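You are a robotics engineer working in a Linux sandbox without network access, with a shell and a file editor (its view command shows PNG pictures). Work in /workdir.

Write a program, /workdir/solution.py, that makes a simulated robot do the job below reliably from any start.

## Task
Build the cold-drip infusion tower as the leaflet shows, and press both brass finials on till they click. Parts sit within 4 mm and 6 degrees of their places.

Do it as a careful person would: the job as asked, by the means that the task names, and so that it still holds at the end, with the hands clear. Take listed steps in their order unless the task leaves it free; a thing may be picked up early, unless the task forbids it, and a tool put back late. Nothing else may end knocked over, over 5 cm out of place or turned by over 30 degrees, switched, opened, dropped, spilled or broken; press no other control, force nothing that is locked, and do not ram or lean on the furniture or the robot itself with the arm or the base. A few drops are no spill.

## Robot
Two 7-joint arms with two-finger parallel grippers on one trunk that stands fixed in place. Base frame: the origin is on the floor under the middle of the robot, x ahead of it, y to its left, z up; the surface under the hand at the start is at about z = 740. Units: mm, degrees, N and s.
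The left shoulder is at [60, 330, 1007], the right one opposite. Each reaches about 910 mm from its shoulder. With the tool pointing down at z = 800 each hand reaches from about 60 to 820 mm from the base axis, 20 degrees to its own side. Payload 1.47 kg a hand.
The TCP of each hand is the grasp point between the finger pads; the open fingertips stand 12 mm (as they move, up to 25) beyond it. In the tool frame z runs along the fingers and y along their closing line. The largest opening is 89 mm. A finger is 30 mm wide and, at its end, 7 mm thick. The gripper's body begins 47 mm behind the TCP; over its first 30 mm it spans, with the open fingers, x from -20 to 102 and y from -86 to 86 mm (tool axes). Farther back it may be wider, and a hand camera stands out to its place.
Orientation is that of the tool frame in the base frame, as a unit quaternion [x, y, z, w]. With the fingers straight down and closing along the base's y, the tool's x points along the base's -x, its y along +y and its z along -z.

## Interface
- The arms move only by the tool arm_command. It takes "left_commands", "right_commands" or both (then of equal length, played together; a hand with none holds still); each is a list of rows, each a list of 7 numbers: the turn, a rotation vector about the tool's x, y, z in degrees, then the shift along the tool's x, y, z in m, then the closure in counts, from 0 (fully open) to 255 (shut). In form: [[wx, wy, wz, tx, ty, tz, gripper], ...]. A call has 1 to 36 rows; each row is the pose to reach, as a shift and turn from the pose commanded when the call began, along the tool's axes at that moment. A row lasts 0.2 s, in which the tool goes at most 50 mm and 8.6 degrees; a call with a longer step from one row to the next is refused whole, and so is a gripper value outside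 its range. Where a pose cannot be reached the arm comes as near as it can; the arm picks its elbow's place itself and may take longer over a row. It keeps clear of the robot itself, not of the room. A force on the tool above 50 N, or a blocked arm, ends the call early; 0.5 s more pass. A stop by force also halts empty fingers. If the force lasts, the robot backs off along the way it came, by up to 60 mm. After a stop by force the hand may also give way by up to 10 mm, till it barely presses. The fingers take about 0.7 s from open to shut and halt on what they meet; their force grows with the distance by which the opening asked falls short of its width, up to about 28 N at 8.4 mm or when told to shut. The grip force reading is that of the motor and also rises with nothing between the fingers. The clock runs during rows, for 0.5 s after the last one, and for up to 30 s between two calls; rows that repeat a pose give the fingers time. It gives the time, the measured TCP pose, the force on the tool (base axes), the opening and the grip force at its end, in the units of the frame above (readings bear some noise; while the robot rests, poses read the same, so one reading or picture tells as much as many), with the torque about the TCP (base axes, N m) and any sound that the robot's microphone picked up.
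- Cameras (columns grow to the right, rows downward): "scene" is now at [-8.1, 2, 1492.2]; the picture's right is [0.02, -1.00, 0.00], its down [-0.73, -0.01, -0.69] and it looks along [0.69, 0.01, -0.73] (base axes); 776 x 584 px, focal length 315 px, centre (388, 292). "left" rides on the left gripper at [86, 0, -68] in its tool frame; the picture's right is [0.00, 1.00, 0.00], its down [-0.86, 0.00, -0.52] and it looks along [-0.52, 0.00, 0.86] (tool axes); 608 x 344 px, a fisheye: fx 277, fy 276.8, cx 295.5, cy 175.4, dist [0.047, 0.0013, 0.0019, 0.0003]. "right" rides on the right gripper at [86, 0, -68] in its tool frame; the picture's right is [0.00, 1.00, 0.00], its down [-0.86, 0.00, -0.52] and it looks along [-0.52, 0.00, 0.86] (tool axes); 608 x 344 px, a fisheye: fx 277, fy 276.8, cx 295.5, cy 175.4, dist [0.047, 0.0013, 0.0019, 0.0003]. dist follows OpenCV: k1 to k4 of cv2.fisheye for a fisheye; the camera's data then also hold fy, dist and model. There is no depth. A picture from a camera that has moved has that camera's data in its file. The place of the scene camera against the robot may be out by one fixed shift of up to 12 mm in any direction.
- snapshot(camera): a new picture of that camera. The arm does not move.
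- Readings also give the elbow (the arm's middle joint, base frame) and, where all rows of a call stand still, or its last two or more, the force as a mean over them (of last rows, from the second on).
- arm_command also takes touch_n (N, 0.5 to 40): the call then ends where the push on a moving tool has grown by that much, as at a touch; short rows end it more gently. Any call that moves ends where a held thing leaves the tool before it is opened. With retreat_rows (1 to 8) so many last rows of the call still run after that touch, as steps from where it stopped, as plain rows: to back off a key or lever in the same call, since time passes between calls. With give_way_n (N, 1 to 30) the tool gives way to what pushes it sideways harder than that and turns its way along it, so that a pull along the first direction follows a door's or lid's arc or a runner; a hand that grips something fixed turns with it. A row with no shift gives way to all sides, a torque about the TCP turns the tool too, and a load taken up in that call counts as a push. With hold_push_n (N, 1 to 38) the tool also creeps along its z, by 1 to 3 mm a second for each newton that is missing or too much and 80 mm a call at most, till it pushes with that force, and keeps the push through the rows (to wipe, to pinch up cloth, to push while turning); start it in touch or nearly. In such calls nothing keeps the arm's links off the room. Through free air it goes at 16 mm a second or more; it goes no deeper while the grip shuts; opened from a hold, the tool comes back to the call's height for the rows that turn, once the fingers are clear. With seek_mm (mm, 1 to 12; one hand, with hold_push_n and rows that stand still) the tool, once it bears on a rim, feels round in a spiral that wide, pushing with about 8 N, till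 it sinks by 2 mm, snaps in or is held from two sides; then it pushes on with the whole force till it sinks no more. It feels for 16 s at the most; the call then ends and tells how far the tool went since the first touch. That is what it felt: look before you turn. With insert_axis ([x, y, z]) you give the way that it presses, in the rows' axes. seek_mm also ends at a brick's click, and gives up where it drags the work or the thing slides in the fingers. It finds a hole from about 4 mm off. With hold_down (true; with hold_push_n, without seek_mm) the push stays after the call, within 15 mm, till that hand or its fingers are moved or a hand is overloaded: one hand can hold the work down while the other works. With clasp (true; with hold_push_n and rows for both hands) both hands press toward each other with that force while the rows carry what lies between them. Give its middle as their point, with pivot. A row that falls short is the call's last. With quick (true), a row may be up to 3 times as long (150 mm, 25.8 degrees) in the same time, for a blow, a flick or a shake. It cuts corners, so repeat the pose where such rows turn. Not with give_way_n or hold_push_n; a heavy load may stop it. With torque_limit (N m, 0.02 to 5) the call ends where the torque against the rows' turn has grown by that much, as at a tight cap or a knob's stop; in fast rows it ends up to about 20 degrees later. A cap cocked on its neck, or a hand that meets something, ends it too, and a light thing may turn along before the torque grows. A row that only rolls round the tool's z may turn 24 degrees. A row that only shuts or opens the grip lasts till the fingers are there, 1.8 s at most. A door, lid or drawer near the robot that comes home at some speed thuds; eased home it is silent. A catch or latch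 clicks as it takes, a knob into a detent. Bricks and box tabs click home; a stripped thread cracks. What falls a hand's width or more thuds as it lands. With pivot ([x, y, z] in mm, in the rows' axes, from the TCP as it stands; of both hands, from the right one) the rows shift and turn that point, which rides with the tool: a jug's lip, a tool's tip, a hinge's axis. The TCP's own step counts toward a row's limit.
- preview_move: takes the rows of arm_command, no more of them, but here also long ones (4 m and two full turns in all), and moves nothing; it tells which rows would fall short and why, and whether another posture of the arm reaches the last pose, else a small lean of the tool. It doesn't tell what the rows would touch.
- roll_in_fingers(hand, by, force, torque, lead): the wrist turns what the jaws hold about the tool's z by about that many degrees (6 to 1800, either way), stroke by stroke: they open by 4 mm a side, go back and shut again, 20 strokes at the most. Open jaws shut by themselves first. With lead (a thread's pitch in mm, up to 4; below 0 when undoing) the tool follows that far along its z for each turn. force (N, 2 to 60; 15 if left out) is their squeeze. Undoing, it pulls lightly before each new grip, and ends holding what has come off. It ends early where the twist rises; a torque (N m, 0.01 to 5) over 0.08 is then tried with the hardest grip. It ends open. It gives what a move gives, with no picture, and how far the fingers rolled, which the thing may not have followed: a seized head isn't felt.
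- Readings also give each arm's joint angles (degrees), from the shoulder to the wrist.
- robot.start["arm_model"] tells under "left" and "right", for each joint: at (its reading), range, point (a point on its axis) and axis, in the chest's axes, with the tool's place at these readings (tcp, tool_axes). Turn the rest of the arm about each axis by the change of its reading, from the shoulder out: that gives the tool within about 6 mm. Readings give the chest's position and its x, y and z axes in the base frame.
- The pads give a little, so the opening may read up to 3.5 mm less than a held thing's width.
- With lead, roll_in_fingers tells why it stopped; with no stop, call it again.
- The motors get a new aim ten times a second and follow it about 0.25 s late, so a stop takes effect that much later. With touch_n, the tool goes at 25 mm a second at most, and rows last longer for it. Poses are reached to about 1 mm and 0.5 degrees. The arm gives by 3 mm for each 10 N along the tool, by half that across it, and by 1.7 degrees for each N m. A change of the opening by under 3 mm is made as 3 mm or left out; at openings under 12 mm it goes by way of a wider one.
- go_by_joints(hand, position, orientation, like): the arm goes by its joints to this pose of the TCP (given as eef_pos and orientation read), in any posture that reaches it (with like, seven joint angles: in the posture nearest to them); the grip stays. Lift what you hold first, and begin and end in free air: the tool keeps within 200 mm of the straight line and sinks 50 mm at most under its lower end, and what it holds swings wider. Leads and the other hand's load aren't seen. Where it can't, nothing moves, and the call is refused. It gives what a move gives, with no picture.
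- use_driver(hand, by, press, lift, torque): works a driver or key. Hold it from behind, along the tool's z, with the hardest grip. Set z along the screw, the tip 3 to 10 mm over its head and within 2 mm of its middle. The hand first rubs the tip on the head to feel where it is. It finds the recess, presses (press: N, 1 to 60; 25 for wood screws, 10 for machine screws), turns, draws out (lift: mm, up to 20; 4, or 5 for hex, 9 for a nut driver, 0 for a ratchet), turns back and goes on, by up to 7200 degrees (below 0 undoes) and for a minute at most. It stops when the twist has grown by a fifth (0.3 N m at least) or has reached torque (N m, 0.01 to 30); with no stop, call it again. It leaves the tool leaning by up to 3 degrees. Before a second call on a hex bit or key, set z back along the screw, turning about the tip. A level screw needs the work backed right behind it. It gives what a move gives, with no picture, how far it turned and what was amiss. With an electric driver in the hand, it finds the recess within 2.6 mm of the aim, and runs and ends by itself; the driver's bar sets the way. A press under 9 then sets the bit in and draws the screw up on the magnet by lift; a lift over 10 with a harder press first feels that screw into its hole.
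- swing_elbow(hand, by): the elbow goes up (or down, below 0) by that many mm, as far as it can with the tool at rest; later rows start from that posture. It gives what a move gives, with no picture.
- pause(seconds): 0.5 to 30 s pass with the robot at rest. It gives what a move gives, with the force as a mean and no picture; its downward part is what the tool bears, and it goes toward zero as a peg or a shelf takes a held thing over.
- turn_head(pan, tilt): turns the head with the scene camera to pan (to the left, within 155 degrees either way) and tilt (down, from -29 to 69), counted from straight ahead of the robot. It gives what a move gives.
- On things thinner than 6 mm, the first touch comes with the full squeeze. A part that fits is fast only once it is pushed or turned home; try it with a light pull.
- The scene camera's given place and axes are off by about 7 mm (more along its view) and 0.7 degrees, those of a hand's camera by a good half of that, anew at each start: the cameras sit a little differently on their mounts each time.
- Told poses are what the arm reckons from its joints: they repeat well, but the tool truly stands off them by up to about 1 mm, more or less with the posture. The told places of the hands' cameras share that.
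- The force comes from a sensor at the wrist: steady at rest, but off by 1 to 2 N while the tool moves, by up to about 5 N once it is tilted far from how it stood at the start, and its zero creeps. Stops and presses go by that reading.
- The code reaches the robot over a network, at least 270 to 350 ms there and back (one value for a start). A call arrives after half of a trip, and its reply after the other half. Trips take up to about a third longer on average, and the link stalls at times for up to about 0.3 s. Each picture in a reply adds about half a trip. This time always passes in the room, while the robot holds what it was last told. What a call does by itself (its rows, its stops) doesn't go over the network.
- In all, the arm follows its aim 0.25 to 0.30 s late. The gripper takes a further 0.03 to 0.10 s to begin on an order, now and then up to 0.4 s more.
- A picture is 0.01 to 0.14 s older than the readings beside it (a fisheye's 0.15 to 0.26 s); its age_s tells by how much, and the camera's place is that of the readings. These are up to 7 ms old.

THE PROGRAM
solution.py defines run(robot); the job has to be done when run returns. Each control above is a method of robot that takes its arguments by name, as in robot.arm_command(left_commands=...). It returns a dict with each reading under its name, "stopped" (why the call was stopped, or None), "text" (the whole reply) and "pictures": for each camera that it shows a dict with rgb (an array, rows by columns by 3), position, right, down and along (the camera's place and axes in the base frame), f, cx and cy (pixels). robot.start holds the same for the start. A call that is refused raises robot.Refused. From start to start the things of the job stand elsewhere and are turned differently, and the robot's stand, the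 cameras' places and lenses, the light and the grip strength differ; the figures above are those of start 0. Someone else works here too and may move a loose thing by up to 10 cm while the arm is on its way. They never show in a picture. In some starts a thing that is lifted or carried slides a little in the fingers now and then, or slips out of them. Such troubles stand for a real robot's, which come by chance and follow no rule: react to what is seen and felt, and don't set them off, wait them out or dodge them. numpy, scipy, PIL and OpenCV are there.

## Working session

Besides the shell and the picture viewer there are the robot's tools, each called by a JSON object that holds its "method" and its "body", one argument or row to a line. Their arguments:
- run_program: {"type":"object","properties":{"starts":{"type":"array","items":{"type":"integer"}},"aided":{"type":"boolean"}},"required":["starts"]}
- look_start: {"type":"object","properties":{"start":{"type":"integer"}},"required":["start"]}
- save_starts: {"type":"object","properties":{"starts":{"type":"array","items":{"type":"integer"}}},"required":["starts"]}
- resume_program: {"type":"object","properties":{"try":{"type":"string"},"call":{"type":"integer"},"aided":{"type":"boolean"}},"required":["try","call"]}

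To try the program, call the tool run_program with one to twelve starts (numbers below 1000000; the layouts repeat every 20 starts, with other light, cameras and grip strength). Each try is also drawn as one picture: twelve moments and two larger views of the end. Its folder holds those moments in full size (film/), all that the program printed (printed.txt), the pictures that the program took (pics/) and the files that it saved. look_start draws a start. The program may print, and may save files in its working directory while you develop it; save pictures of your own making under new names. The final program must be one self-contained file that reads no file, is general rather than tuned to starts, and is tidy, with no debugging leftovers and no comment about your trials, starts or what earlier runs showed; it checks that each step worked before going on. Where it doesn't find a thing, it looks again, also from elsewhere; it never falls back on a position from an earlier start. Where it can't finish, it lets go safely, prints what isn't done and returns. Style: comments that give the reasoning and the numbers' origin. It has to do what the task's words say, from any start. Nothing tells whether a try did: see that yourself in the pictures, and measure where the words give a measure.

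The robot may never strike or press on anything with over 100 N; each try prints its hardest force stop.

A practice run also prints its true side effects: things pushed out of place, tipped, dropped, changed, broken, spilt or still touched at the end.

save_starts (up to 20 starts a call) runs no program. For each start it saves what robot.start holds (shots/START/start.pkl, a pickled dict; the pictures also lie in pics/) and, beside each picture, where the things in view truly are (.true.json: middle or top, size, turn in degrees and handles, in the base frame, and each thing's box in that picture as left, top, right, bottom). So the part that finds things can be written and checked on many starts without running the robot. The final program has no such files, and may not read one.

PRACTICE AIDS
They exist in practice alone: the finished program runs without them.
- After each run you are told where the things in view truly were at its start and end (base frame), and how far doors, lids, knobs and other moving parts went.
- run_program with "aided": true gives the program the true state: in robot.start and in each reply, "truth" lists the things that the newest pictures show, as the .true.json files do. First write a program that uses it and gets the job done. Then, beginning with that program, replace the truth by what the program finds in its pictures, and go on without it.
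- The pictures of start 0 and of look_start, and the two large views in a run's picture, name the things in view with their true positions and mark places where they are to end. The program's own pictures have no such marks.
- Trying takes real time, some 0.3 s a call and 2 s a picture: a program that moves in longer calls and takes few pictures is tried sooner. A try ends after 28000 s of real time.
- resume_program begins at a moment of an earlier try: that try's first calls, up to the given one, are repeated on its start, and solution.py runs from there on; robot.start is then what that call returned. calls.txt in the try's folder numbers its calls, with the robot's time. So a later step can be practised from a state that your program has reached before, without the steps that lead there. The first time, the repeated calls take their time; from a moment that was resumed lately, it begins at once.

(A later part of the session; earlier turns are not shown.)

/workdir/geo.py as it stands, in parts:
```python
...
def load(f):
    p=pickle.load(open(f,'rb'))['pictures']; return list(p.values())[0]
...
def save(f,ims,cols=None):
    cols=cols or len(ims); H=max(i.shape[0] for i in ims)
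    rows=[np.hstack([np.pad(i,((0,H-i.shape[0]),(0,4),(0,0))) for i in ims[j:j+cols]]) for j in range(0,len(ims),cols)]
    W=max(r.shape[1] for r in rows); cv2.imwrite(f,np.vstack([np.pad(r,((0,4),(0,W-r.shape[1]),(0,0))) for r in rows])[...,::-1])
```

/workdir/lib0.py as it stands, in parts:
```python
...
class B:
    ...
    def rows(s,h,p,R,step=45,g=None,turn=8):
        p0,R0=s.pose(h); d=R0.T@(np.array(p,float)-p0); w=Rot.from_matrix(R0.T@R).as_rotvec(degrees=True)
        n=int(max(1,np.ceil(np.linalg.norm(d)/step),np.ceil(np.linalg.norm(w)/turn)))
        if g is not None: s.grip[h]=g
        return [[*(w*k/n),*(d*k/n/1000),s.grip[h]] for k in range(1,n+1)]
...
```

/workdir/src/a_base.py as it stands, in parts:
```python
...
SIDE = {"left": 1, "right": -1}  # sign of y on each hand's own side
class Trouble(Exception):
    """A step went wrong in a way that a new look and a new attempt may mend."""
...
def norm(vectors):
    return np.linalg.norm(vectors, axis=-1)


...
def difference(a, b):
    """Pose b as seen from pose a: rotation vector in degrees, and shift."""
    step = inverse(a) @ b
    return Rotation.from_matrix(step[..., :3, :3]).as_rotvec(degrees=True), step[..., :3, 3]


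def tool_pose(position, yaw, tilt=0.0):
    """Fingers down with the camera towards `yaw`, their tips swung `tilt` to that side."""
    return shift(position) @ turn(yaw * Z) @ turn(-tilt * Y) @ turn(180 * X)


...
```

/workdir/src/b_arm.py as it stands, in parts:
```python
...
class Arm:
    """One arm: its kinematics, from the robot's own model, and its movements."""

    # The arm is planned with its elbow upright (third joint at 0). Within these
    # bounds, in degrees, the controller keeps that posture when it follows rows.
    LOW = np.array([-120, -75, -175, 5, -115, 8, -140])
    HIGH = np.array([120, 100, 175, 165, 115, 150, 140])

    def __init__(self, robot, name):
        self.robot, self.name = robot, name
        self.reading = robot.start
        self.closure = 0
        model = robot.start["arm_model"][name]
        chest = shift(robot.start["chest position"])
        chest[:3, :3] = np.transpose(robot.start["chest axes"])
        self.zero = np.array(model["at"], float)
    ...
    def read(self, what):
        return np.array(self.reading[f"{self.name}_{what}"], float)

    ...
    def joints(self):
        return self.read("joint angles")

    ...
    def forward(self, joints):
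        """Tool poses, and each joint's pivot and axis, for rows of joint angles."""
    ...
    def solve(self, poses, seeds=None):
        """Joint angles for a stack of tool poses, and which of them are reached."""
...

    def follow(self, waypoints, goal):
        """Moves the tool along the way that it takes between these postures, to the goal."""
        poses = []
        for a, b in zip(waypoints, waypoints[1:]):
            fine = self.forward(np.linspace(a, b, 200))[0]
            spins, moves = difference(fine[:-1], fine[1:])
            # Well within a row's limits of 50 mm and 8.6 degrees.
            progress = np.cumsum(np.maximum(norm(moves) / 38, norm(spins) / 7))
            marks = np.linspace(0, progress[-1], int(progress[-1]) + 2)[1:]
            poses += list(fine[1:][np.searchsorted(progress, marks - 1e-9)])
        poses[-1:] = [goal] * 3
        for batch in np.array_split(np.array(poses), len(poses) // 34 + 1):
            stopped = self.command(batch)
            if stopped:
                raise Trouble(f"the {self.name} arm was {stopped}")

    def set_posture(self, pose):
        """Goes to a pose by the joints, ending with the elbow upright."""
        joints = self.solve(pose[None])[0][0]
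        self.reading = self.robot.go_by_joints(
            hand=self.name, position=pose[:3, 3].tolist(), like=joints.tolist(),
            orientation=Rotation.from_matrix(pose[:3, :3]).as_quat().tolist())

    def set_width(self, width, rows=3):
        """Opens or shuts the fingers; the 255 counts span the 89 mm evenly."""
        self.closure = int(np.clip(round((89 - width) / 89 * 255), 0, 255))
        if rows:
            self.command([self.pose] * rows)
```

{"method": "run_program", "body": {
  "starts": [21,35,37,36],
  "aided": true
}}

```text
start 21: the program ran to its end; ended at 31 s after 14 calls; force stops 0; side effects: none; picture: runs/011_start21/film.png
truly, at the start (base frame, mm): tower base middle [577.0, -6.0, 753.0], turned -85.0 degrees; long post middle [678.0, 357.0, 832.0], turned -91.0 degrees; short post middle [676.0, 257.0, 801.0], turned -91.0 degrees; ring shelf middle [420.0, 287.0, 746.0], turned 93.0 degrees; long post middle [677.0, 307.0, 832.0], turned -91.0 degrees; short post middle [675.0, 207.0, 801.0], turned -91.0 degrees; ring shelf middle [559.0, 216.0, 746.0], turned -96.0 degrees; infusion chamber middle [653.0, -179.0, 808.0], turned -128.0 degrees; steel filter middle [374.0, 117.0, 783.0], turned -6.0 degrees; drip reservoir middle [778.0, -306.0, 785.0], turned -159.0 degrees; wooden lid middle [427.0, -2.0, 753.0], turned -67.0 degrees; catch flask middle [441.0, -284.0, 773.0], turned 145.0 degrees; brass finial middle [443.0, 110.0, 751.0], turned 0.0 degrees; brass finial middle [682.0, 36.0, 751.0], turned 19.0 degrees; post holder middle [677.0, 282.0, 753.0], turned -91.0 degrees; glassware holder middle [626.0, -215.0, 757.0], turned -128.0 degrees
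truly, at the end (base frame, mm): tower base middle [577.0, -6.0, 753.0], turned -85.0 degrees; long post middle [678.0, 357.0, 832.0], turned -91.0 degrees; short post middle [676.0, 257.0, 801.0], turned -91.0 degrees; ring shelf middle [420.0, 287.0, 746.0], turned 93.0 degrees; long post middle [677.0, 307.0, 832.0], turned -91.0 degrees; short post middle [675.0, 207.0, 801.0], turned -91.0 degrees; ring shelf middle [559.0, 216.0, 746.0], turned -96.0 degrees; infusion chamber middle [653.0, -179.0, 808.0], turned -128.0 degrees; steel filter middle [374.0, 117.0, 783.0], turned -6.0 degrees; drip reservoir middle [778.0, -306.0, 785.0], turned -159.0 degrees; wooden lid middle [427.0, -2.0, 753.0], turned -67.0 degrees; catch flask middle [441.0, -284.0, 773.0], turned 145.0 degrees; brass finial middle [443.0, 110.0, 751.0], turned 0.0 degrees; brass finial middle [682.0, 36.0, 751.0], turned 19.0 degrees; post holder middle [677.0, 282.0, 753.0], turned -91.0 degrees; anise extract bottle middle [458.0, -500.0, 784.0], turned -96.0 degrees
left 1 [  43.   -5.    6.  104.  -10.   75. -118.] [  76.   306.9 1303.1] (array([-0. ,  0.4,  0.1]), array([ 0.1,  0.4, -0.5]))
Traceback (most recent call last):
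  File "solution.py", line 273, in run
    _run(log)
    ~~~~^^^^^
  File "solution.py", line 246, in run
    if (h,i)!=('left',0): a.follow([a.joints,a.solve(T[None])[0][0]],T)
                          ~~~~~~~~^^^^^^^^^^^^^^^^^^^^^^^^^^^^^^^^^^^^^
  File "solution.py", line 224, in follow
    raise Trouble(f"the {self.name} arm was {stopped}")
<run_path>.Trouble: the left arm was stopped in row 5 (left hand): the arm was blocked; the commanded pose is now the measured one

calls 14 cpu 0

start 35: the program ran to its end; ended at 23 s after 12 calls; force stops 0; side effects: none; picture: runs/011_start35/film.png
truly, at the start (base frame, mm): tower base middle [582.0, -52.0, 753.0], turned 86.0 degrees; long post middle [582.0, 335.0, 832.0], turned -89.0 degrees; short post middle [584.0, 235.0, 801.0], turned -89.0 degrees; ring shelf middle [343.0, 150.0, 746.0], turned -102.0 degrees; long post middle [583.0, 285.0, 832.0], turned -89.0 degrees; short post middle [585.0, 185.0, 801.0], turned -89.0 degrees; ring shelf middle [478.0, 188.0, 746.0], turned -105.0 degrees; infusion chamber middle [574.0, -284.0, 808.0], turned -95.0 degrees; steel filter middle [323.0, -136.0, 783.0], turned -120.0 degrees; drip reservoir middle [563.0, -482.0, 769.0], turned -4.0 degrees; wooden lid middle [347.0, -416.0, 753.0], turned -115.0 degrees; catch flask middle [392.0, -269.0, 773.0], turned -119.0 degrees; brass finial middle [393.0, -104.0, 751.0], turned -172.0 degrees; brass finial middle [443.0, -191.0, 751.0], turned -175.0 degrees; post holder middle [584.0, 260.0, 753.0], turned -89.0 degrees; infusion tower leaflet middle [772.0, 63.0, 873.0], turned -88.0 degrees
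truly, at the end (base frame, mm): tower base middle [582.0, -52.0, 753.0], turned 86.0 degrees; long post middle [582.0, 335.0, 832.0], turned -89.0 degrees; short post middle [584.0, 235.0, 801.0], turned -89.0 degrees; ring shelf middle [343.0, 150.0, 746.0], turned -102.0 degrees; long post middle [583.0, 285.0, 832.0], turned -89.0 degrees; short post middle [585.0, 185.0, 801.0], turned -89.0 degrees; ring shelf middle [478.0, 188.0, 746.0], turned -105.0 degrees; infusion chamber middle [574.0, -284.0, 808.0], turned -95.0 degrees; steel filter middle [323.0, -136.0, 783.0], turned -120.0 degrees; drip reservoir middle [563.0, -482.0, 769.0], turned -4.0 degrees; wooden lid middle [347.0, -416.0, 753.0], turned -115.0 degrees; catch flask middle [392.0, -269.0, 773.0], turned -119.0 degrees; brass finial middle [393.0, -104.0, 751.0], turned -172.0 degrees; brass finial middle [443.0, -191.0, 751.0], turned -175.0 degrees; post holder middle [584.0, 260.0, 753.0], turned -89.0 degrees; infusion tower leaflet middle [772.0, 63.0, 873.0], turned -88.0 degrees
left 1 [  44.   -5.    6.  104.  -10.   75. -118.] [  76.   308.1 1303.1] (array([-0. ,  0.1, -0. ]), array([-0.2, -0.2, -0.1]))
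Traceback (most recent call last):
  File "solution.py", line 273, in run
    _run(log)
    ~~~~^^^^^
  File "solution.py", line 246, in run
    if (h,i)!=('left',0): a.follow([a.joints,a.solve(T[None])[0][0]],T)
                          ~~~~~~~~^^^^^^^^^^^^^^^^^^^^^^^^^^^^^^^^^^^^^
  File "solution.py", line 224, in follow
    raise Trouble(f"the {self.name} arm was {stopped}")
<run_path>.Trouble: the left arm was stopped in row 3 (left hand): the arm was blocked (forearm on something outside); the commanded pose is now the measured one

calls 12 cpu 0

start 37: the program ran to its end; ended at 27 s after 12 calls; force stops 0; side effects: none; picture: runs/011_start37/film.png
truly, at the start (base frame, mm): tower base middle [688.0, -57.0, 753.0], turned -56.0 degrees; long post middle [760.0, 251.0, 832.0], turned -96.0 degrees; short post middle [750.0, 151.0, 801.0], turned -96.0 degrees; ring shelf middle [445.0, 207.0, 746.0], turned -90.0 degrees; long post middle [755.0, 201.0, 832.0], turned -96.0 degrees; short post middle [745.0, 101.0, 801.0], turned -96.0 degrees; ring shelf middle [607.0, 168.0, 746.0], turned 42.0 degrees; infusion chamber middle [735.0, -278.0, 808.0], turned -83.0 degrees; steel filter middle [458.0, 32.0, 783.0], turned -51.0 degrees; drip reservoir middle [517.0, -68.0, 785.0], turned -115.0 degrees; wooden lid middle [558.0, -432.0, 753.0], turned -72.0 degrees; catch flask middle [527.0, -312.0, 773.0], turned -135.0 degrees; brass finial middle [445.0, 95.0, 751.0], turned -38.0 degrees; brass finial middle [455.0, -309.0, 751.0], turned 176.0 degrees
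truly, at the end (base frame, mm): tower base middle [688.0, -57.0, 753.0], turned -56.0 degrees; long post middle [760.0, 251.0, 832.0], turned -96.0 degrees; short post middle [750.0, 151.0, 801.0], turned -96.0 degrees; ring shelf middle [445.0, 207.0, 746.0], turned -90.0 degrees; long post middle [755.0, 201.0, 832.0], turned -96.0 degrees; short post middle [745.0, 101.0, 801.0], turned -96.0 degrees; ring shelf middle [607.0, 168.0, 746.0], turned 42.0 degrees; infusion chamber middle [735.0, -278.0, 808.0], turned -83.0 degrees; steel filter middle [458.0, 32.0, 783.0], turned -51.0 degrees; drip reservoir middle [517.0, -68.0, 785.0], turned -115.0 degrees; wooden lid middle [558.0, -432.0, 753.0], turned -72.0 degrees; catch flask middle [527.0, -312.0, 773.0], turned -135.0 degrees; brass finial middle [445.0, 95.0, 751.0], turned -38.0 degrees; brass finial middle [455.0, -309.0, 751.0], turned 176.0 degrees; post holder middle [752.0, 176.0, 753.0], turned -96.0 degrees
left 1 [  44.   -5.    6.  105.  -10.   74. -118.] [  74.8  309.  1304.1] (array([ 0.2,  0. , -0.1]), array([ 0.3,  0.3, -0.2]))
Traceback (most recent call last):
  File "solution.py", line 273, in run
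    _run(log)
    ~~~~^^^^^
  File "solution.py", line 246, in run
    if (h,i)!=('left',0): a.follow([a.joints,a.solve(T[None])[0][0]],T)
                          ~~~~~~~~^^^^^^^^^^^^^^^^^^^^^^^^^^^^^^^^^^^^^
  File "solution.py", line 224, in follow
    raise Trouble(f"the {self.name} arm was {stopped}")
<run_path>.Trouble: the left arm was stopped in row 3 (left hand): the arm was blocked (forearm on something outside); the commanded pose is now the measured one

calls 12 cpu 0

start 36: the program ran to its end; ended at 24 s after 12 calls; force stops 0; side effects: none; picture: runs/011_start36/film.png
truly, at the start (base frame, mm): tower base middle [373.0, -41.0, 753.0], turned 178.0 degrees; long post middle [599.0, 257.0, 832.0], turned -95.0 degrees; short post middle [590.0, 158.0, 801.0], turned -95.0 degrees; ring shelf middle [318.0, 209.0, 746.0], turned -44.0 degrees; long post middle [594.0, 207.0, 832.0], turned -95.0 degrees; short post middle [586.0, 108.0, 801.0], turned -95.0 degrees; ring shelf middle [476.0, 343.0, 746.0], turned -82.0 degrees; infusion chamber middle [583.0, -278.0, 808.0], turned -95.0 degrees; steel filter middle [568.0, -6.0, 783.0], turned 99.0 degrees; drip reservoir middle [560.0, -97.0, 784.0], turned 3.0 degrees; wooden lid middle [428.0, -370.0, 753.0], turned -52.0 degrees; catch flask middle [369.0, -257.0, 773.0], turned 147.0 degrees; brass finial middle [406.0, 62.0, 751.0], turned 11.0 degrees; brass finial middle [639.0, -121.0, 751.0], turned -57.0 degrees; post holder middle [592.0, 182.0, 753.0], turned -95.0 degrees; glassware holder middle [579.0, -323.0, 757.0], turned -95.0 degrees
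truly, at the end (base frame, mm): tower base middle [373.0, -41.0, 753.0], turned 178.0 degrees; long post middle [599.0, 257.0, 832.0], turned -95.0 degrees; short post middle [590.0, 158.0, 801.0], turned -95.0 degrees; ring shelf middle [318.0, 209.0, 746.0], turned -44.0 degrees; long post middle [594.0, 207.0, 832.0], turned -95.0 degrees; short post middle [586.0, 108.0, 801.0], turned -95.0 degrees; ring shelf middle [476.0, 343.0, 746.0], turned -82.0 degrees; infusion chamber middle [583.0, -278.0, 808.0], turned -95.0 degrees; steel filter middle [568.0, -6.0, 783.0], turned 99.0 degrees; drip reservoir middle [560.0, -97.0, 784.0], turned 3.0 degrees; wooden lid middle [428.0, -370.0, 753.0], turned -52.0 degrees; catch flask middle [369.0, -257.0, 773.0], turned 147.0 degrees; brass finial middle [406.0, 62.0, 751.0], turned 11.0 degrees; brass finial middle [639.0, -121.0, 751.0], turned -57.0 degrees; post holder middle [592.0, 182.0, 753.0], turned -95.0 degrees; anise extract bottle middle [358.0, -550.0, 784.0], turned -96.0 degrees
left 1 [  44.   -5.    6.  104.  -10.   75. -118.] [  76.  308. 1303.] (array([ 0. , -0.1, -0.2]), array([-0.1,  0.5, -0.5]))
Traceback (most recent call last):
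  File "solution.py", line 273, in run
    _run(log)
    ~~~~^^^^^
  File "solution.py", line 246, in run
    if (h,i)!=('left',0): a.follow([a.joints,a.solve(T[None])[0][0]],T)
                          ~~~~~~~~^^^^^^^^^^^^^^^^^^^^^^^^^^^^^^^^^^^^^
  File "solution.py", line 224, in follow
    raise Trouble(f"the {self.name} arm was {stopped}")
<run_path>.Trouble: the left arm was stopped in row 3 (left hand): the arm was blocked; the commanded pose is now the measured one

calls 12 cpu 0
```

```bash
ls /workdir/runs
```

```text
002_start1
003_start1
004_start19
005_start19
006_start10
007_start10
008_start10
009_start11
010_start10
011_start21
011_start35
011_start36
011_start37
```

```bash
cd /workdir && python3 -c "
import pickle,numpy as np
for s in (21,35,37,36):
    st,calls=pickle.load(open(f'runs/011_start{s}/log.pkl','rb'))
    for n,kw,o in calls:
        if 'left_joint angles' in o and n!='snapshot': print(s,n,len(kw.get('left_commands',[])),o['clock'],o['left_eef_pos'],o['left_joint angles'],o['left_elbow'],o['stopped'])
print(calls[-1][2]['text'])
"
```

```text
21 go_by_joints 0 3.6 [568.7, 338.2, 1030.2] [-111.0, -29.1, 93.3, 98.1, 29.3, 81.3, 157.9] [161.0, 213.1, 1262.1] None
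21 go_by_joints 0 10.2 [400.0, 69.8, 1089.5] [41.0, -16.2, 1.3, 116.0, -9.7, 72.9, -125.7] [35.0, 350.2, 1303.0] None
21 arm_command 5 12.6 [399.7, -9.6, 1090.5] [43.3, -4.9, 6.1, 104.1, -9.9, 74.9, -118.5] [76.0, 306.9, 1303.1] None
21 arm_command 14 16.9 [559.7, 60.1, 1080.6] [29.3, 14.7, -5.5, 81.3, 10.4, 80.2, -67.3] [171.0, 273.0, 1277.1] None
21 arm_command 23 22.9 [520.7, 120.2, 1079.6] [37.0, 5.6, -13.4, 92.0, 1.3, 82.4, 73.5] [131.0, 292.0, 1294.0] None
21 arm_command 11 26.5 [559.9, 249.4, 1069.5] [36.8, -16.9, -23.9, 127.0, -19.5, 40.5, 24.1] [41.0, 370.9, 1300.8] None
21 arm_command 5 28.9 [560.1, 330.4, 1071.2] [34.0, -19.9, -30.8, 128.3, -17.4, 40.0, 12.2] [26.9, 384.1, 1297.9] None
21 arm_command 9 31.2 [472.4, 351.3, 1114.3] [30.7, -37.4, -26.6, 131.4, -18.7, 57.2, 13.0] [-48.9, 421.9, 1267.9] stopped in row 5 (left hand): the arm was blocked; the commanded pose is now the measured one
35 go_by_joints 0 3.5 [497.0, 189.2, 990.3] [16.2, -2.8, 1.6, 116.2, 0.1, 66.6, -162.2] [96.0, 318.0, 1301.9] None
35 go_by_joints 0 5.3 [399.4, 70.1, 1090.2] [41.5, -16.2, 0.7, 115.8, -9.7, 73.2, -125.5] [36.1, 349.9, 1303.0] None
35 arm_command 5 7.5 [400.2, -10.2, 1090.1] [43.8, -4.9, 5.7, 104.3, -10.1, 74.7, -118.3] [76.0, 308.1, 1303.1] None
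35 arm_command 14 11.5 [560.8, 59.9, 1079.6] [29.5, 14.8, -6.0, 81.3, 11.0, 80.1, -67.7] [171.9, 272.9, 1277.0] None
35 arm_command 23 17.3 [519.5, 120.5, 1080.9] [37.6, 5.4, -13.7, 92.1, 0.8, 82.5, 73.8] [128.9, 292.0, 1293.9] None
35 arm_command 11 20.7 [560.4, 249.8, 1069.2] [36.0, -16.8, -23.2, 127.2, -19.4, 40.0, 23.7] [40.9, 369.0, 1300.9] None
35 arm_command 5 22.4 [561.6, 276.2, 1070.5] [35.0, -17.7, -25.3, 127.3, -18.5, 40.4, 20.1] [37.2, 374.0, 1300.9] stopped in row 3 (left hand): the arm was blocked (forearm on something outside); the commanded pose is now the measured one
37 go_by_joints 0 3.9 [400.7, 233.5, 1065.0] [24.4, -24.5, -6.8, 124.4, -2.9, 79.9, -161.2] [-5.1, 366.0, 1295.1] None
37 go_by_joints 0 6.5 [400.4, 70.7, 1089.8] [41.4, -16.2, 0.8, 115.8, -9.9, 73.2, -125.5] [36.1, 350.0, 1303.1] None
37 arm_command 5 8.9 [399.6, -9.8, 1090.1] [43.8, -5.2, 5.7, 104.7, -10.1, 74.3, -118.2] [74.8, 309.0, 1304.1] None
37 arm_command 14 14.0 [559.9, 59.2, 1079.8] [29.5, 15.0, -5.9, 81.1, 11.0, 80.4, -67.9] [171.9, 273.0, 1277.1] None
37 arm_command 23 20.1 [519.5, 119.1, 1080.2] [37.6, 5.3, -13.8, 92.3, 1.2, 82.2, 74.0] [129.1, 292.1, 1294.0] None
37 arm_command 11 23.7 [560.0, 249.6, 1070.3] [36.7, -16.7, -23.6, 126.5, -19.4, 41.2, 23.7] [42.0, 370.0, 1301.1] None
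37 arm_command 5 26.5 [560.1, 283.4, 1065.1] [29.1, -17.0, -20.9, 127.9, -15.1, 40.0, 15.9] [35.0, 365.1, 1302.0] stopped in row 3 (left hand): the arm was blocked (forearm on something outside); the commanded pose is now the measured one
36 go_by_joints 0 3.7 [399.4, 234.1, 1066.5] [22.6, -24.7, -5.4, 124.4, -2.3, 80.1, -161.9] [-7.0, 363.1, 1294.8] None
36 go_by_joints 0 5.6 [400.0, 69.4, 1089.6] [41.7, -16.1, 0.6, 115.8, -9.8, 73.1, -125.7] [37.1, 350.1, 1303.0] None
36 arm_command 5 8.1 [399.9, -9.5, 1090.5] [44.0, -5.0, 5.5, 104.3, -10.3, 74.8, -118.0] [76.0, 308.0, 1303.0] None
36 arm_command 14 12.4 [560.5, 60.5, 1079.4] [29.7, 14.9, -6.2, 81.2, 11.0, 80.3, -67.7] [172.1, 273.1, 1277.0] None
36 arm_command 23 18.5 [520.0, 120.3, 1079.6] [37.5, 5.4, -13.9, 92.2, 1.4, 82.4, 73.6] [130.1, 292.0, 1293.9] None
36 arm_command 11 22.2 [559.4, 249.2, 1070.2] [37.1, -17.0, -23.8, 126.8, -20.1, 41.0, 24.5] [41.1, 371.2, 1301.0] None
36 arm_command 5 24.1 [559.4, 267.9, 1070.7] [36.3, -17.7, -25.3, 127.1, -19.6, 41.2, 21.9] [38.0, 373.9, 1301.0] stopped in row 3 (left hand): the arm was blocked; the commanded pose is now the measured one
clock: 24.1
left_eef_pos: [559.4, 267.9, 1070.7]
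left_orientation: [0.967, 0.002, 0.255, -0.003]
left_force: [-0.1, 0.2, 0.3]
left_torque: [-0.03, 0.02, -0.03]
left_width: 88.9
left_grip_force: 0.0
left_joint angles: [36.3, -17.7, -25.3, 127.1, -19.6, 41.2, 21.9]
left_elbow: [38.0, 373.9, 1301.0]
right_eef_pos: [320.1, -339.7, 1149.8]
right_orientation: [0.985, 0.001, 0.172, 0.0]
right_force: [-0.4, -0.1, 0.6]
right_torque: [0.01, -0.02, 0.01]
right_width: 88.9
right_grip_force: 0.1
right_joint angles: [-2.9, -56.5, -0.1, 135.1, 1.0, 81.6, -3.1]
right_elbow: [-155.1, -319.0, 1212.1]
left joints allow a turn about the tool's z of: [220.0, -160.0]
the left forearm leant on something, up to 18 N
chest position: [0.1, -0.1, 1007.1]
chest axes: [[1.0, 0.0, -0.0001], [0.0, 1.0, 0.0002], [0.0001, -0.0002, 1.0]]
head pan, tilt: [-2.5, 57.2]
stops so far: 1
stopped in row 3 (left hand): the arm was blocked; the commanded pose is now the measured one
```

View /workdir/runs/011_start35/film.png

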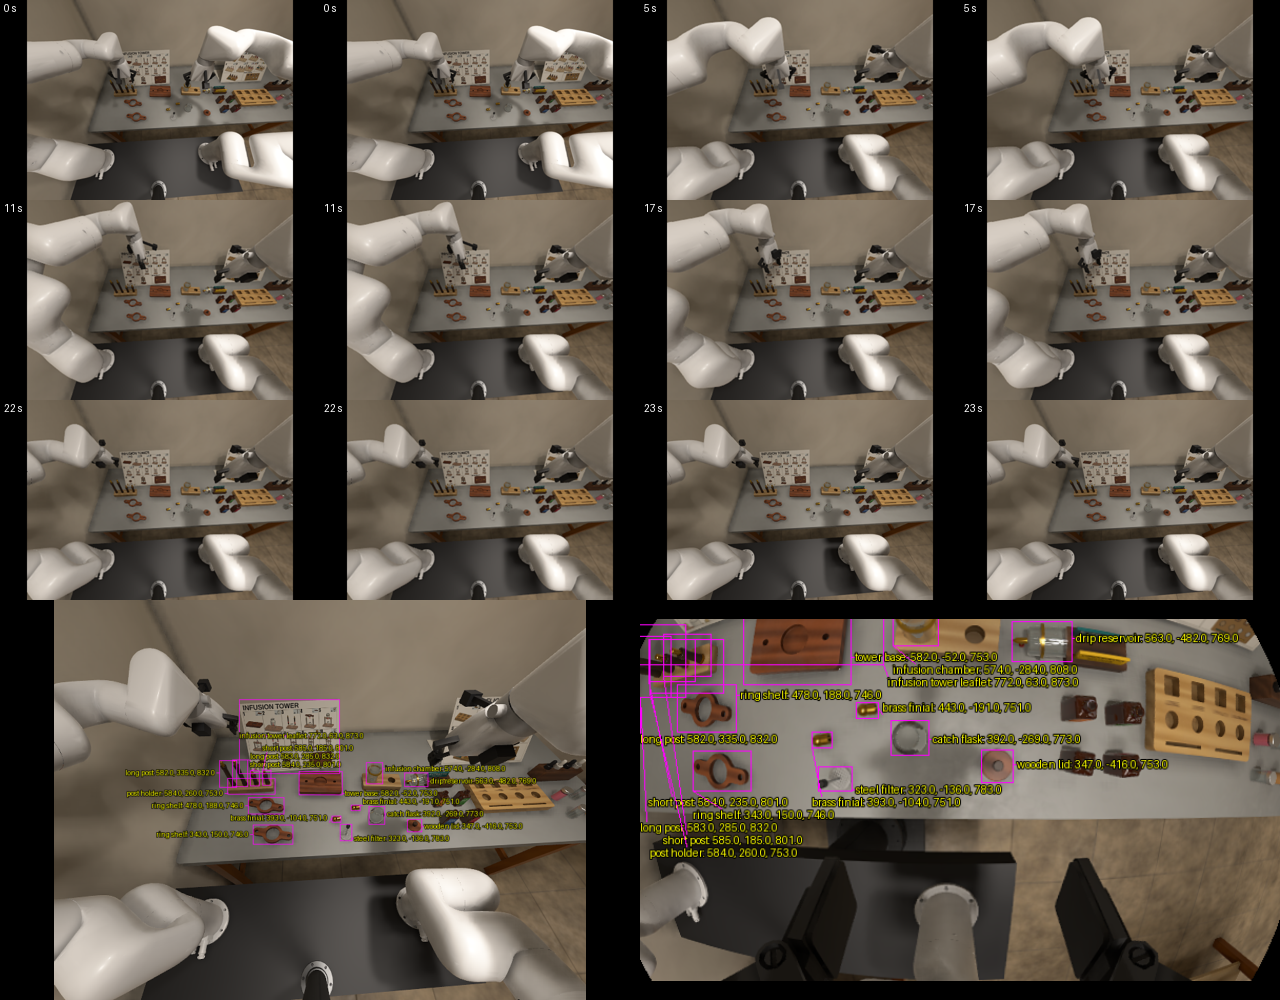

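```bash
cd /workdir
cat > ex8.py <<'E'
def run(robot):
    arms={h:Arm(robot,h) for h in SIDE}
    def go(h,T,note=''):
        a=arms[h]; q0=a.joints; q=a.solve(T[None])[0][0]; t0=max(x.reading['clock'] for x in arms.values())
        try:
            a.set_posture(T)
            k=(a.joints-q0)/np.where(abs(q-q0)>3,q-q0,np.nan)
            print(note,h,'dt',round(a.reading['clock']-t0,1),'dq',abs(q-q0).max().round(),'dp',norm(a.forward(q0)[0][0,:3,3]-T[:3,3]).round(),'err',(a.joints-q).round(),difference(T,a.pose)[1],'frac',(100*k).round(),a.reading['stopped'])
            print('    ',[l for l in a.reading['text'].split('\n') if not l.startswith(('left_','right_','chest','head','clock'))])
        except robot.Refused as e: print(note,'REFUSED',e)
    go('right',tool_pose([320,-340,1150],0,20)); go('left',tool_pose([400,70,1090],-170,-12))
    go('left',tool_pose([450,70,1090],-170,-12),'small');go('left',tool_pose([452,70,1090],-170,-12),'tiny')
    go('left',tool_pose([560,250,1070],0,30)); go('left',tool_pose([560,330,1070],0,30))
    go('left',tool_pose([583,150,1000],0,0)); go('left',tool_pose([583,100,900],-90,0))
    go('left',tool_pose([583,390,900],-90,0),'through posts')
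    go('left',tool_pose([583,200,1070],0,0)); go('left',tool_pose([320,300,1150],0,20))
    go('right',tool_pose([480,-100,900],0,0)); go('right',tool_pose([470,-60,748],0,0),'table')
    go('right',tool_pose([480,-100,1000],0,0)); go('right',tool_pose([500,0,1020],20,60),'tilt60'); go('right',tool_pose([420,60,1020],60,45),'tilt45')
    go('right',tool_pose([400,150,1050],30,20),'near left');go('right',tool_pose([380,200,1080],60,0),'nearer left')
E
cat src/a_base.py src/b_arm.py ex8.py src/z_dev.py > solution.py
```

```text
(no output)
```

{"method": "run_program", "body": {
  "starts": [35],
  "aided": true
}}

```text
start 35: the program ran to its end; ended at 42 s after 18 calls; force stops 0; side effects: none; picture: runs/012_start35/film.png
truly, at the start (base frame, mm): tower base middle [582.0, -52.0, 753.0], turned 86.0 degrees; long post middle [582.0, 335.0, 832.0], turned -89.0 degrees; short post middle [584.0, 235.0, 801.0], turned -89.0 degrees; ring shelf middle [343.0, 150.0, 746.0], turned -102.0 degrees; long post middle [583.0, 285.0, 832.0], turned -89.0 degrees; short post middle [585.0, 185.0, 801.0], turned -89.0 degrees; ring shelf middle [478.0, 188.0, 746.0], turned -105.0 degrees; infusion chamber middle [574.0, -284.0, 808.0], turned -95.0 degrees; steel filter middle [323.0, -136.0, 783.0], turned -120.0 degrees; drip reservoir middle [563.0, -482.0, 769.0], turned -4.0 degrees; wooden lid middle [347.0, -416.0, 753.0], turned -115.0 degrees; catch flask middle [392.0, -269.0, 773.0], turned -119.0 degrees; brass finial middle [393.0, -104.0, 751.0], turned -172.0 degrees; brass finial middle [443.0, -191.0, 751.0], turned -175.0 degrees; post holder middle [584.0, 260.0, 753.0], turned -89.0 degrees; infusion tower leaflet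 middle [772.0, 63.0, 873.0], turned -88.0 degrees
truly, at the end (base frame, mm): tower base middle [582.0, -52.0, 753.0], turned 86.0 degrees; long post middle [582.0, 335.0, 832.0], turned -89.0 degrees; short post middle [584.0, 235.0, 801.0], turned -89.0 degrees; ring shelf middle [343.0, 150.0, 746.0], turned -102.0 degrees; long post middle [583.0, 285.0, 832.0], turned -89.0 degrees; short post middle [585.0, 185.0, 801.0], turned -89.0 degrees; ring shelf middle [478.0, 188.0, 746.0], turned -105.0 degrees; infusion chamber middle [574.0, -284.0, 808.0], turned -95.0 degrees; steel filter middle [323.0, -136.0, 783.0], turned -120.0 degrees; drip reservoir middle [563.0, -482.0, 769.0], turned -4.0 degrees; wooden lid middle [347.0, -416.0, 753.0], turned -115.0 degrees; catch flask middle [392.0, -269.0, 773.0], turned -119.0 degrees; brass finial middle [393.0, -104.0, 751.0], turned -172.0 degrees; brass finial middle [443.0, -191.0, 751.0], turned -175.0 degrees; post holder middle [584.0, 260.0, 753.0], turned -89.0 degrees; infusion tower leaflet middle [772.0, 63.0, 873.0], turned -88.0 degrees
 right dt 3.5 dq 135.0 dp 160.0 err [ 0. -0. -0.  0. -0. -0.  0.] [-0.   0.   0.3] frac [100. 100. 100. 102. 100. 103. 100.] None
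     []
 left dt 1.7 dq 37.0 dp 183.0 err [-1.  0.  1. -0. -0. -0.  0.] [ 0.  -0.3 -0.6] frac [ 97. 100.  nan  nan 102. 100. 101.] None
     []
small left dt 1.2 dq 7.0 dp 50.0 err [ 2.  0. -2. -0. -1.  0.  1.] [-0.3 -0.2  0.1] frac [ 49. 101.  nan 102.  nan  nan  88.] None
     []
tiny left dt 1.0 dq 2.0 dp 2.0 err [ 2. -0. -2.  0. -1.  0.  1.] [-0.1  0.1 -0.2] frac [nan nan nan nan nan nan nan] None
     []
 left dt 3.8 dq 145.0 dp 211.0 err [ 1.  0. -0. -0. -0.  0.  0.] [ 0.2  0.1 -0.2] frac [ 98.  98.  nan  99.  nan  99. 100.] None
     []
 left dt 1.3 dq 16.0 dp 80.0 err [ 0.  0. -0. -0. -0.  0.  0.] [-0.  -0.5  0.2] frac [96. nan nan nan 98. nan 99.] None
     []
 left dt 2.5 dq 37.0 dp 195.0 err [-1. -0.  1.  0. -0.  0.  0.] [ 0.3 -1.9  0.1] frac [ 94. 100.  nan 100.  nan 100. 100.] None
     []
 left dt 3.4 dq 85.0 dp 113.0 err [-1. -0.  1.  0. -1.  0.  1.] [-0.3  0.  -0.2] frac [ 84. 100.  nan 100.  nan  99.  99.] None
     []
through posts left dt 1.6 dq 31.0 dp 289.0 err [-0. -0. -0.  0.  0. -0. -0.] [-1.1  0.5  0.2] frac [100. 101.  nan 101.  nan 104. 101.] None
     []
 left dt 3.2 dq 111.0 dp 255.0 err [ 0. -0. -0.  0.  0. -0. -0.] [ 0.2  0.1 -0.3] frac [102.  nan  nan 100.  nan 100. 100.] None
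     []
 left dt 2.3 dq 68.0 dp 293.0 err [ 1. -0. -0.  0. -1.  0.  0.] [-0.2 -0.4 -0.4] frac [ 84. 100.  nan 100. 117.  nan  91.] None
     []
 right dt 2.4 dq 63.0 dp 381.0 err [-5. -0.  5.  0. -1. -0.  1.] [-0.2 -0.5  0.3] frac [ 85. 100.  nan  98.  nan 101. 103.] None
     []
table right dt 1.4 dq 21.0 dp 157.0 err [-1. -0.  1. -0. -1.  1.  0.] [ 1.2 -0.3 -3.5] frac [ 93.  99.  88.  nan  nan  97. 108.] None
     []
 right dt 1.7 dq 37.0 dp 252.0 err [-0. -0.  0.  0.  0. -0. -0.] [ 0.1  0.5 -0.2] frac [103. 100.  nan  99.  nan 100. 105.] None
     []
tilt60 right dt 3.3 dq 107.0 dp 104.0 err [-5.  0.  5. -0.  0. -1. -0.] [-0.1 -0.4 -0.2] frac [ 20. 100.  nan  99. 100. 101. 100.] None
     []
tilt45 right dt 4.2 dq 164.0 dp 99.0 err [ 1.  0. -1. -0. -1.  0.  1.] [0.2 0.1 0.4] frac [103.  97. 111.  98.  99.  nan  99.] None
     []
near left right dt 2.6 dq 81.0 dp 96.0 err [-1.  0.  1. -0. -0.  0. -0.] [ 0.1 -0.4 -0.5] frac [ 90. 100.  nan 100. 100. 100. 100.] None
     []
  [refused] go_by_joints it found no way there; nothing moved
nearer left REFUSED it found no way there; nothing moved
calls 18 cpu 0
```

```bash
cd /workdir
python3 - <<'E'
s=open('src/b_arm.py').read()
a=s.index("    def follow(self"); b=s.index("    def set_width")
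s=s[:a]+'''    def swing(self, joints, pose=None):
        """Goes to a posture by the joints, each turning evenly from where it stands."""
        if pose is None:
            pose = self.forward(joints)[0][0]
        self.reading = self.robot.go_by_joints(
            hand=self.name, position=pose[:3, 3].tolist(), like=joints.tolist(),
            orientation=Rotation.from_matrix(pose[:3, :3]).as_quat().tolist())
        if self.reading["stopped"]:
            raise Trouble(f"the {self.name} arm was {self.reading['stopped']}")

'''+s[b:]
s=s.replace('''    # The arm is planned with its elbow upright (third joint at 0). Within these
    # bounds, in degrees, the controller keeps that posture when it follows rows.
    LOW = np.array([-120, -75, -175, 5, -115, 8, -140])
    HIGH = np.array([120, 100, 175, 165, 115, 150, 140])
''','''    # Joint bounds for planning. The third joint is held so that the elbow leans a little
    # inwards, away from any wall. The others stay so far from their stops, and the sixth
    # from the straight wrist, that rows can be followed without a swing of the elbow.
    LOW = np.array([-120, -75, 10, 5, -140, 8, -140])
    HIGH = np.array([120, 100, 10, 165, 140, 150, 140])
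''')
open('src/b_arm.py','w').write(s)
E
cat > ex7.py <<'E'
def tour(s):
    return [tool_pose([400,s*70,1090],-s*170,-12),tool_pose([400,-s*10,1090],-s*170,-12),tool_pose([560,s*60,1080],-s*90,10),tool_pose([520,s*120,1080],s*50),tool_pose([560,s*220,1070],0,30),tool_pose([560,s*300,1070],0,30),tool_pose([310,s*320,1140],0,15)]
def run(robot):
    arms={h:Arm(robot,h) for h in SIDE}
    def go(h,T): arms[h].swing(arms[h].solve(T[None])[0][0],T)
    go('right',tour(-1)[-1])
    for h,a in arms.items():
        for i,T in enumerate(tour(SIDE[h])):
            go(h,T); robot.snapshot(camera=h)
            if h=='left': print(a.read('elbow')[1],end=' ')
    f=[t for t in robot.start['truth'] if t['name']=='steel filter']
    if f and abs(f[0]['centre'][0]-323)<3 and abs(f[0]['centre'][1]+136)<3:
        a=arms['right']; a.set_width(0)
        P=lambda az,z:tool_pose([60+327*np.cos(np.radians(az)),-330+327*np.sin(np.radians(az)),z],az-90)
        go('right',P(11.4,950)); go('right',P(11.4,841)); go('right',P(61.4,841)); go('right',P(50,1000)); robot.snapshot(camera='right'); robot.snapshot(camera='scene')
E
cat src/a_base.py src/b_arm.py ex7.py src/z_dev.py > solution.py
```

```text
(no output)
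```

{"method": "run_program", "body": {
  "starts": [21,35,37,36],
  "aided": true
}}

```text
start 21: the program ran to its end; ended at 52 s after 29 calls; force stops 0; side effects: none; picture: runs/013_start21/film.png
truly, at the start (base frame, mm): tower base middle [577.0, -6.0, 753.0], turned -85.0 degrees; long post middle [678.0, 357.0, 832.0], turned -91.0 degrees; short post middle [676.0, 257.0, 801.0], turned -91.0 degrees; ring shelf middle [420.0, 287.0, 746.0], turned 93.0 degrees; long post middle [677.0, 307.0, 832.0], turned -91.0 degrees; short post middle [675.0, 207.0, 801.0], turned -91.0 degrees; ring shelf middle [559.0, 216.0, 746.0], turned -96.0 degrees; infusion chamber middle [653.0, -179.0, 808.0], turned -128.0 degrees; steel filter middle [374.0, 117.0, 783.0], turned -6.0 degrees; drip reservoir middle [778.0, -306.0, 785.0], turned -159.0 degrees; wooden lid middle [427.0, -2.0, 753.0], turned -67.0 degrees; catch flask middle [441.0, -284.0, 773.0], turned 145.0 degrees; brass finial middle [443.0, 110.0, 751.0], turned 0.0 degrees; brass finial middle [682.0, 36.0, 751.0], turned 19.0 degrees; post holder middle [677.0, 282.0, 753.0], turned -91.0 degrees; glassware holder middle [626.0, -215.0, 757.0], turned -128.0 degrees
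truly, at the end (base frame, mm): tower base middle [577.0, -6.0, 753.0], turned -85.0 degrees; long post middle [678.0, 357.0, 832.0], turned -91.0 degrees; short post middle [676.0, 257.0, 801.0], turned -91.0 degrees; ring shelf middle [420.0, 287.0, 746.0], turned 93.0 degrees; long post middle [677.0, 307.0, 832.0], turned -91.0 degrees; short post middle [675.0, 207.0, 801.0], turned -91.0 degrees; ring shelf middle [559.0, 216.0, 746.0], turned -96.0 degrees; infusion chamber middle [653.0, -179.0, 808.0], turned -128.0 degrees; steel filter middle [374.0, 117.0, 783.0], turned -6.0 degrees; drip reservoir middle [778.0, -306.0, 785.0], turned -159.0 degrees; wooden lid middle [427.0, -2.0, 753.0], turned -67.0 degrees; catch flask middle [441.0, -284.0, 773.0], turned 145.0 degrees; brass finial middle [443.0, 110.0, 751.0], turned 0.0 degrees; brass finial middle [682.0, 36.0, 751.0], turned 19.0 degrees; anise extract bottle middle [458.0, -500.0, 784.0], turned -96.0 degrees
339.2 305.1 287.0 299.8 325.2 318.0 256.0 calls 29 cpu 0

start 35: the program ran to its end; ended at 52 s after 36 calls; force stops 0; side effects: tw filter on the floor; picture: runs/013_start35/film.png
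truly, at the start (base frame, mm): tower base middle [582.0, -52.0, 753.0], turned 86.0 degrees; long post middle [582.0, 335.0, 832.0], turned -89.0 degrees; short post middle [584.0, 235.0, 801.0], turned -89.0 degrees; ring shelf middle [343.0, 150.0, 746.0], turned -102.0 degrees; long post middle [583.0, 285.0, 832.0], turned -89.0 degrees; short post middle [585.0, 185.0, 801.0], turned -89.0 degrees; ring shelf middle [478.0, 188.0, 746.0], turned -105.0 degrees; infusion chamber middle [574.0, -284.0, 808.0], turned -95.0 degrees; steel filter middle [323.0, -136.0, 783.0], turned -120.0 degrees; drip reservoir middle [563.0, -482.0, 769.0], turned -4.0 degrees; wooden lid middle [347.0, -416.0, 753.0], turned -115.0 degrees; catch flask middle [392.0, -269.0, 773.0], turned -119.0 degrees; brass finial middle [393.0, -104.0, 751.0], turned -172.0 degrees; brass finial middle [443.0, -191.0, 751.0], turned -175.0 degrees; post holder middle [584.0, 260.0, 753.0], turned -89.0 degrees; infusion tower leaflet middle [772.0, 63.0, 873.0], turned -88.0 degrees
truly, at the end (base frame, mm): tower base middle [582.0, -52.0, 753.0], turned 86.0 degrees; long post middle [582.0, 335.0, 832.0], turned -89.0 degrees; short post middle [584.0, 235.0, 801.0], turned -89.0 degrees; ring shelf middle [343.0, 150.0, 746.0], turned -102.0 degrees; long post middle [583.0, 285.0, 832.0], turned -89.0 degrees; short post middle [585.0, 185.0, 801.0], turned -89.0 degrees; ring shelf middle [478.0, 188.0, 746.0], turned -105.0 degrees; infusion chamber middle [574.0, -284.0, 808.0], turned -95.0 degrees; steel filter middle [291.0, -119.0, 15.0], turned -72.0 degrees; drip reservoir middle [563.0, -482.0, 769.0], turned -4.0 degrees; wooden lid middle [347.0, -416.0, 753.0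], turned -115.0 degrees; catch flask middle [392.0, -269.0, 773.0], turned -119.0 degrees; brass finial middle [393.0, -104.0, 751.0], turned -172.0 degrees; brass finial middle [443.0, -191.0, 751.0], turned -175.0 degrees
338.9 305.1 286.9 299.9 325.0 318.1 257.2 calls 36 cpu 0

start 37: the program ran to its end; ended at 45 s after 29 calls; force stops 0; side effects: none; picture: runs/013_start37/film.png
truly, at the start (base frame, mm): tower base middle [688.0, -57.0, 753.0], turned -56.0 degrees; long post middle [760.0, 251.0, 832.0], turned -96.0 degrees; short post middle [750.0, 151.0, 801.0], turned -96.0 degrees; ring shelf middle [445.0, 207.0, 746.0], turned -90.0 degrees; long post middle [755.0, 201.0, 832.0], turned -96.0 degrees; short post middle [745.0, 101.0, 801.0], turned -96.0 degrees; ring shelf middle [607.0, 168.0, 746.0], turned 42.0 degrees; infusion chamber middle [735.0, -278.0, 808.0], turned -83.0 degrees; steel filter middle [458.0, 32.0, 783.0], turned -51.0 degrees; drip reservoir middle [517.0, -68.0, 785.0], turned -115.0 degrees; wooden lid middle [558.0, -432.0, 753.0], turned -72.0 degrees; catch flask middle [527.0, -312.0, 773.0], turned -135.0 degrees; brass finial middle [445.0, 95.0, 751.0], turned -38.0 degrees; brass finial middle [455.0, -309.0, 751.0], turned 176.0 degrees
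truly, at the end (base frame, mm): tower base middle [688.0, -57.0, 753.0], turned -56.0 degrees; long post middle [760.0, 251.0, 832.0], turned -96.0 degrees; short post middle [750.0, 151.0, 801.0], turned -96.0 degrees; ring shelf middle [445.0, 207.0, 746.0], turned -90.0 degrees; long post middle [755.0, 201.0, 832.0], turned -96.0 degrees; short post middle [745.0, 101.0, 801.0], turned -96.0 degrees; ring shelf middle [607.0, 168.0, 746.0], turned 42.0 degrees; infusion chamber middle [735.0, -278.0, 808.0], turned -83.0 degrees; steel filter middle [458.0, 32.0, 783.0], turned -51.0 degrees; drip reservoir middle [517.0, -68.0, 785.0], turned -115.0 degrees; wooden lid middle [558.0, -432.0, 753.0], turned -72.0 degrees; catch flask middle [527.0, -312.0, 773.0], turned -135.0 degrees; brass finial middle [445.0, 95.0, 751.0], turned -38.0 degrees; brass finial middle [455.0, -309.0, 751.0], turned 176.0 degrees
337.0 303.9 286.0 299.1 326.0 317.9 256.9 calls 29 cpu 0

start 36: the program ran to its end; ended at 45 s after 29 calls; force stops 0; side effects: none; picture: runs/013_start36/film.png
truly, at the start (base frame, mm): tower base middle [373.0, -41.0, 753.0], turned 178.0 degrees; long post middle [599.0, 257.0, 832.0], turned -95.0 degrees; short post middle [590.0, 158.0, 801.0], turned -95.0 degrees; ring shelf middle [318.0, 209.0, 746.0], turned -44.0 degrees; long post middle [594.0, 207.0, 832.0], turned -95.0 degrees; short post middle [586.0, 108.0, 801.0], turned -95.0 degrees; ring shelf middle [476.0, 343.0, 746.0], turned -82.0 degrees; infusion chamber middle [583.0, -278.0, 808.0], turned -95.0 degrees; steel filter middle [568.0, -6.0, 783.0], turned 99.0 degrees; drip reservoir middle [560.0, -97.0, 784.0], turned 3.0 degrees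; wooden lid middle [428.0, -370.0, 753.0], turned -52.0 degrees; catch flask middle [369.0, -257.0, 773.0], turned 147.0 degrees; brass finial middle [406.0, 62.0, 751.0], turned 11.0 degrees; brass finial middle [639.0, -121.0, 751.0], turned -57.0 degrees; post holder middle [592.0, 182.0, 753.0], turned -95.0 degrees; glassware holder middle [579.0, -323.0, 757.0], turned -95.0 degrees
truly, at the end (base frame, mm): tower base middle [373.0, -41.0, 753.0], turned 178.0 degrees; long post middle [599.0, 257.0, 832.0], turned -95.0 degrees; short post middle [590.0, 158.0, 801.0], turned -95.0 degrees; ring shelf middle [318.0, 209.0, 746.0], turned -44.0 degrees; long post middle [594.0, 207.0, 832.0], turned -95.0 degrees; short post middle [586.0, 108.0, 801.0], turned -95.0 degrees; ring shelf middle [476.0, 343.0, 746.0], turned -82.0 degrees; infusion chamber middle [583.0, -278.0, 808.0], turned -95.0 degrees; steel filter middle [568.0, -6.0, 783.0], turned 99.0 degrees; drip reservoir middle [560.0, -97.0, 784.0], turned 3.0 degrees; wooden lid middle [428.0, -370.0, 753.0], turned -52.0 degrees; catch flask middle [369.0, -257.0, 773.0], turned 147.0 degrees; brass finial middle [406.0, 62.0, 751.0], turned 11.0 degrees; brass finial middle [639.0, -121.0, 751.0], turned -57.0 degrees; anise extract bottle middle [358.0, -550.0, 784.0], turned -96.0 degrees
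338.1 305.1 285.8 299.9 323.0 317.1 257.0 calls 29 cpu 0
```

```bash
cd /workdir; python3 -c "
import glob,cv2,numpy as np
from geo import save
fs=sorted(f for f in glob.glob('runs/013_start37/pics/*.png') if '000_' not in f)
save('v/a.png',[cv2.imread(f)[...,::-1] for f in fs],3)"
```

```text
(no output)
```

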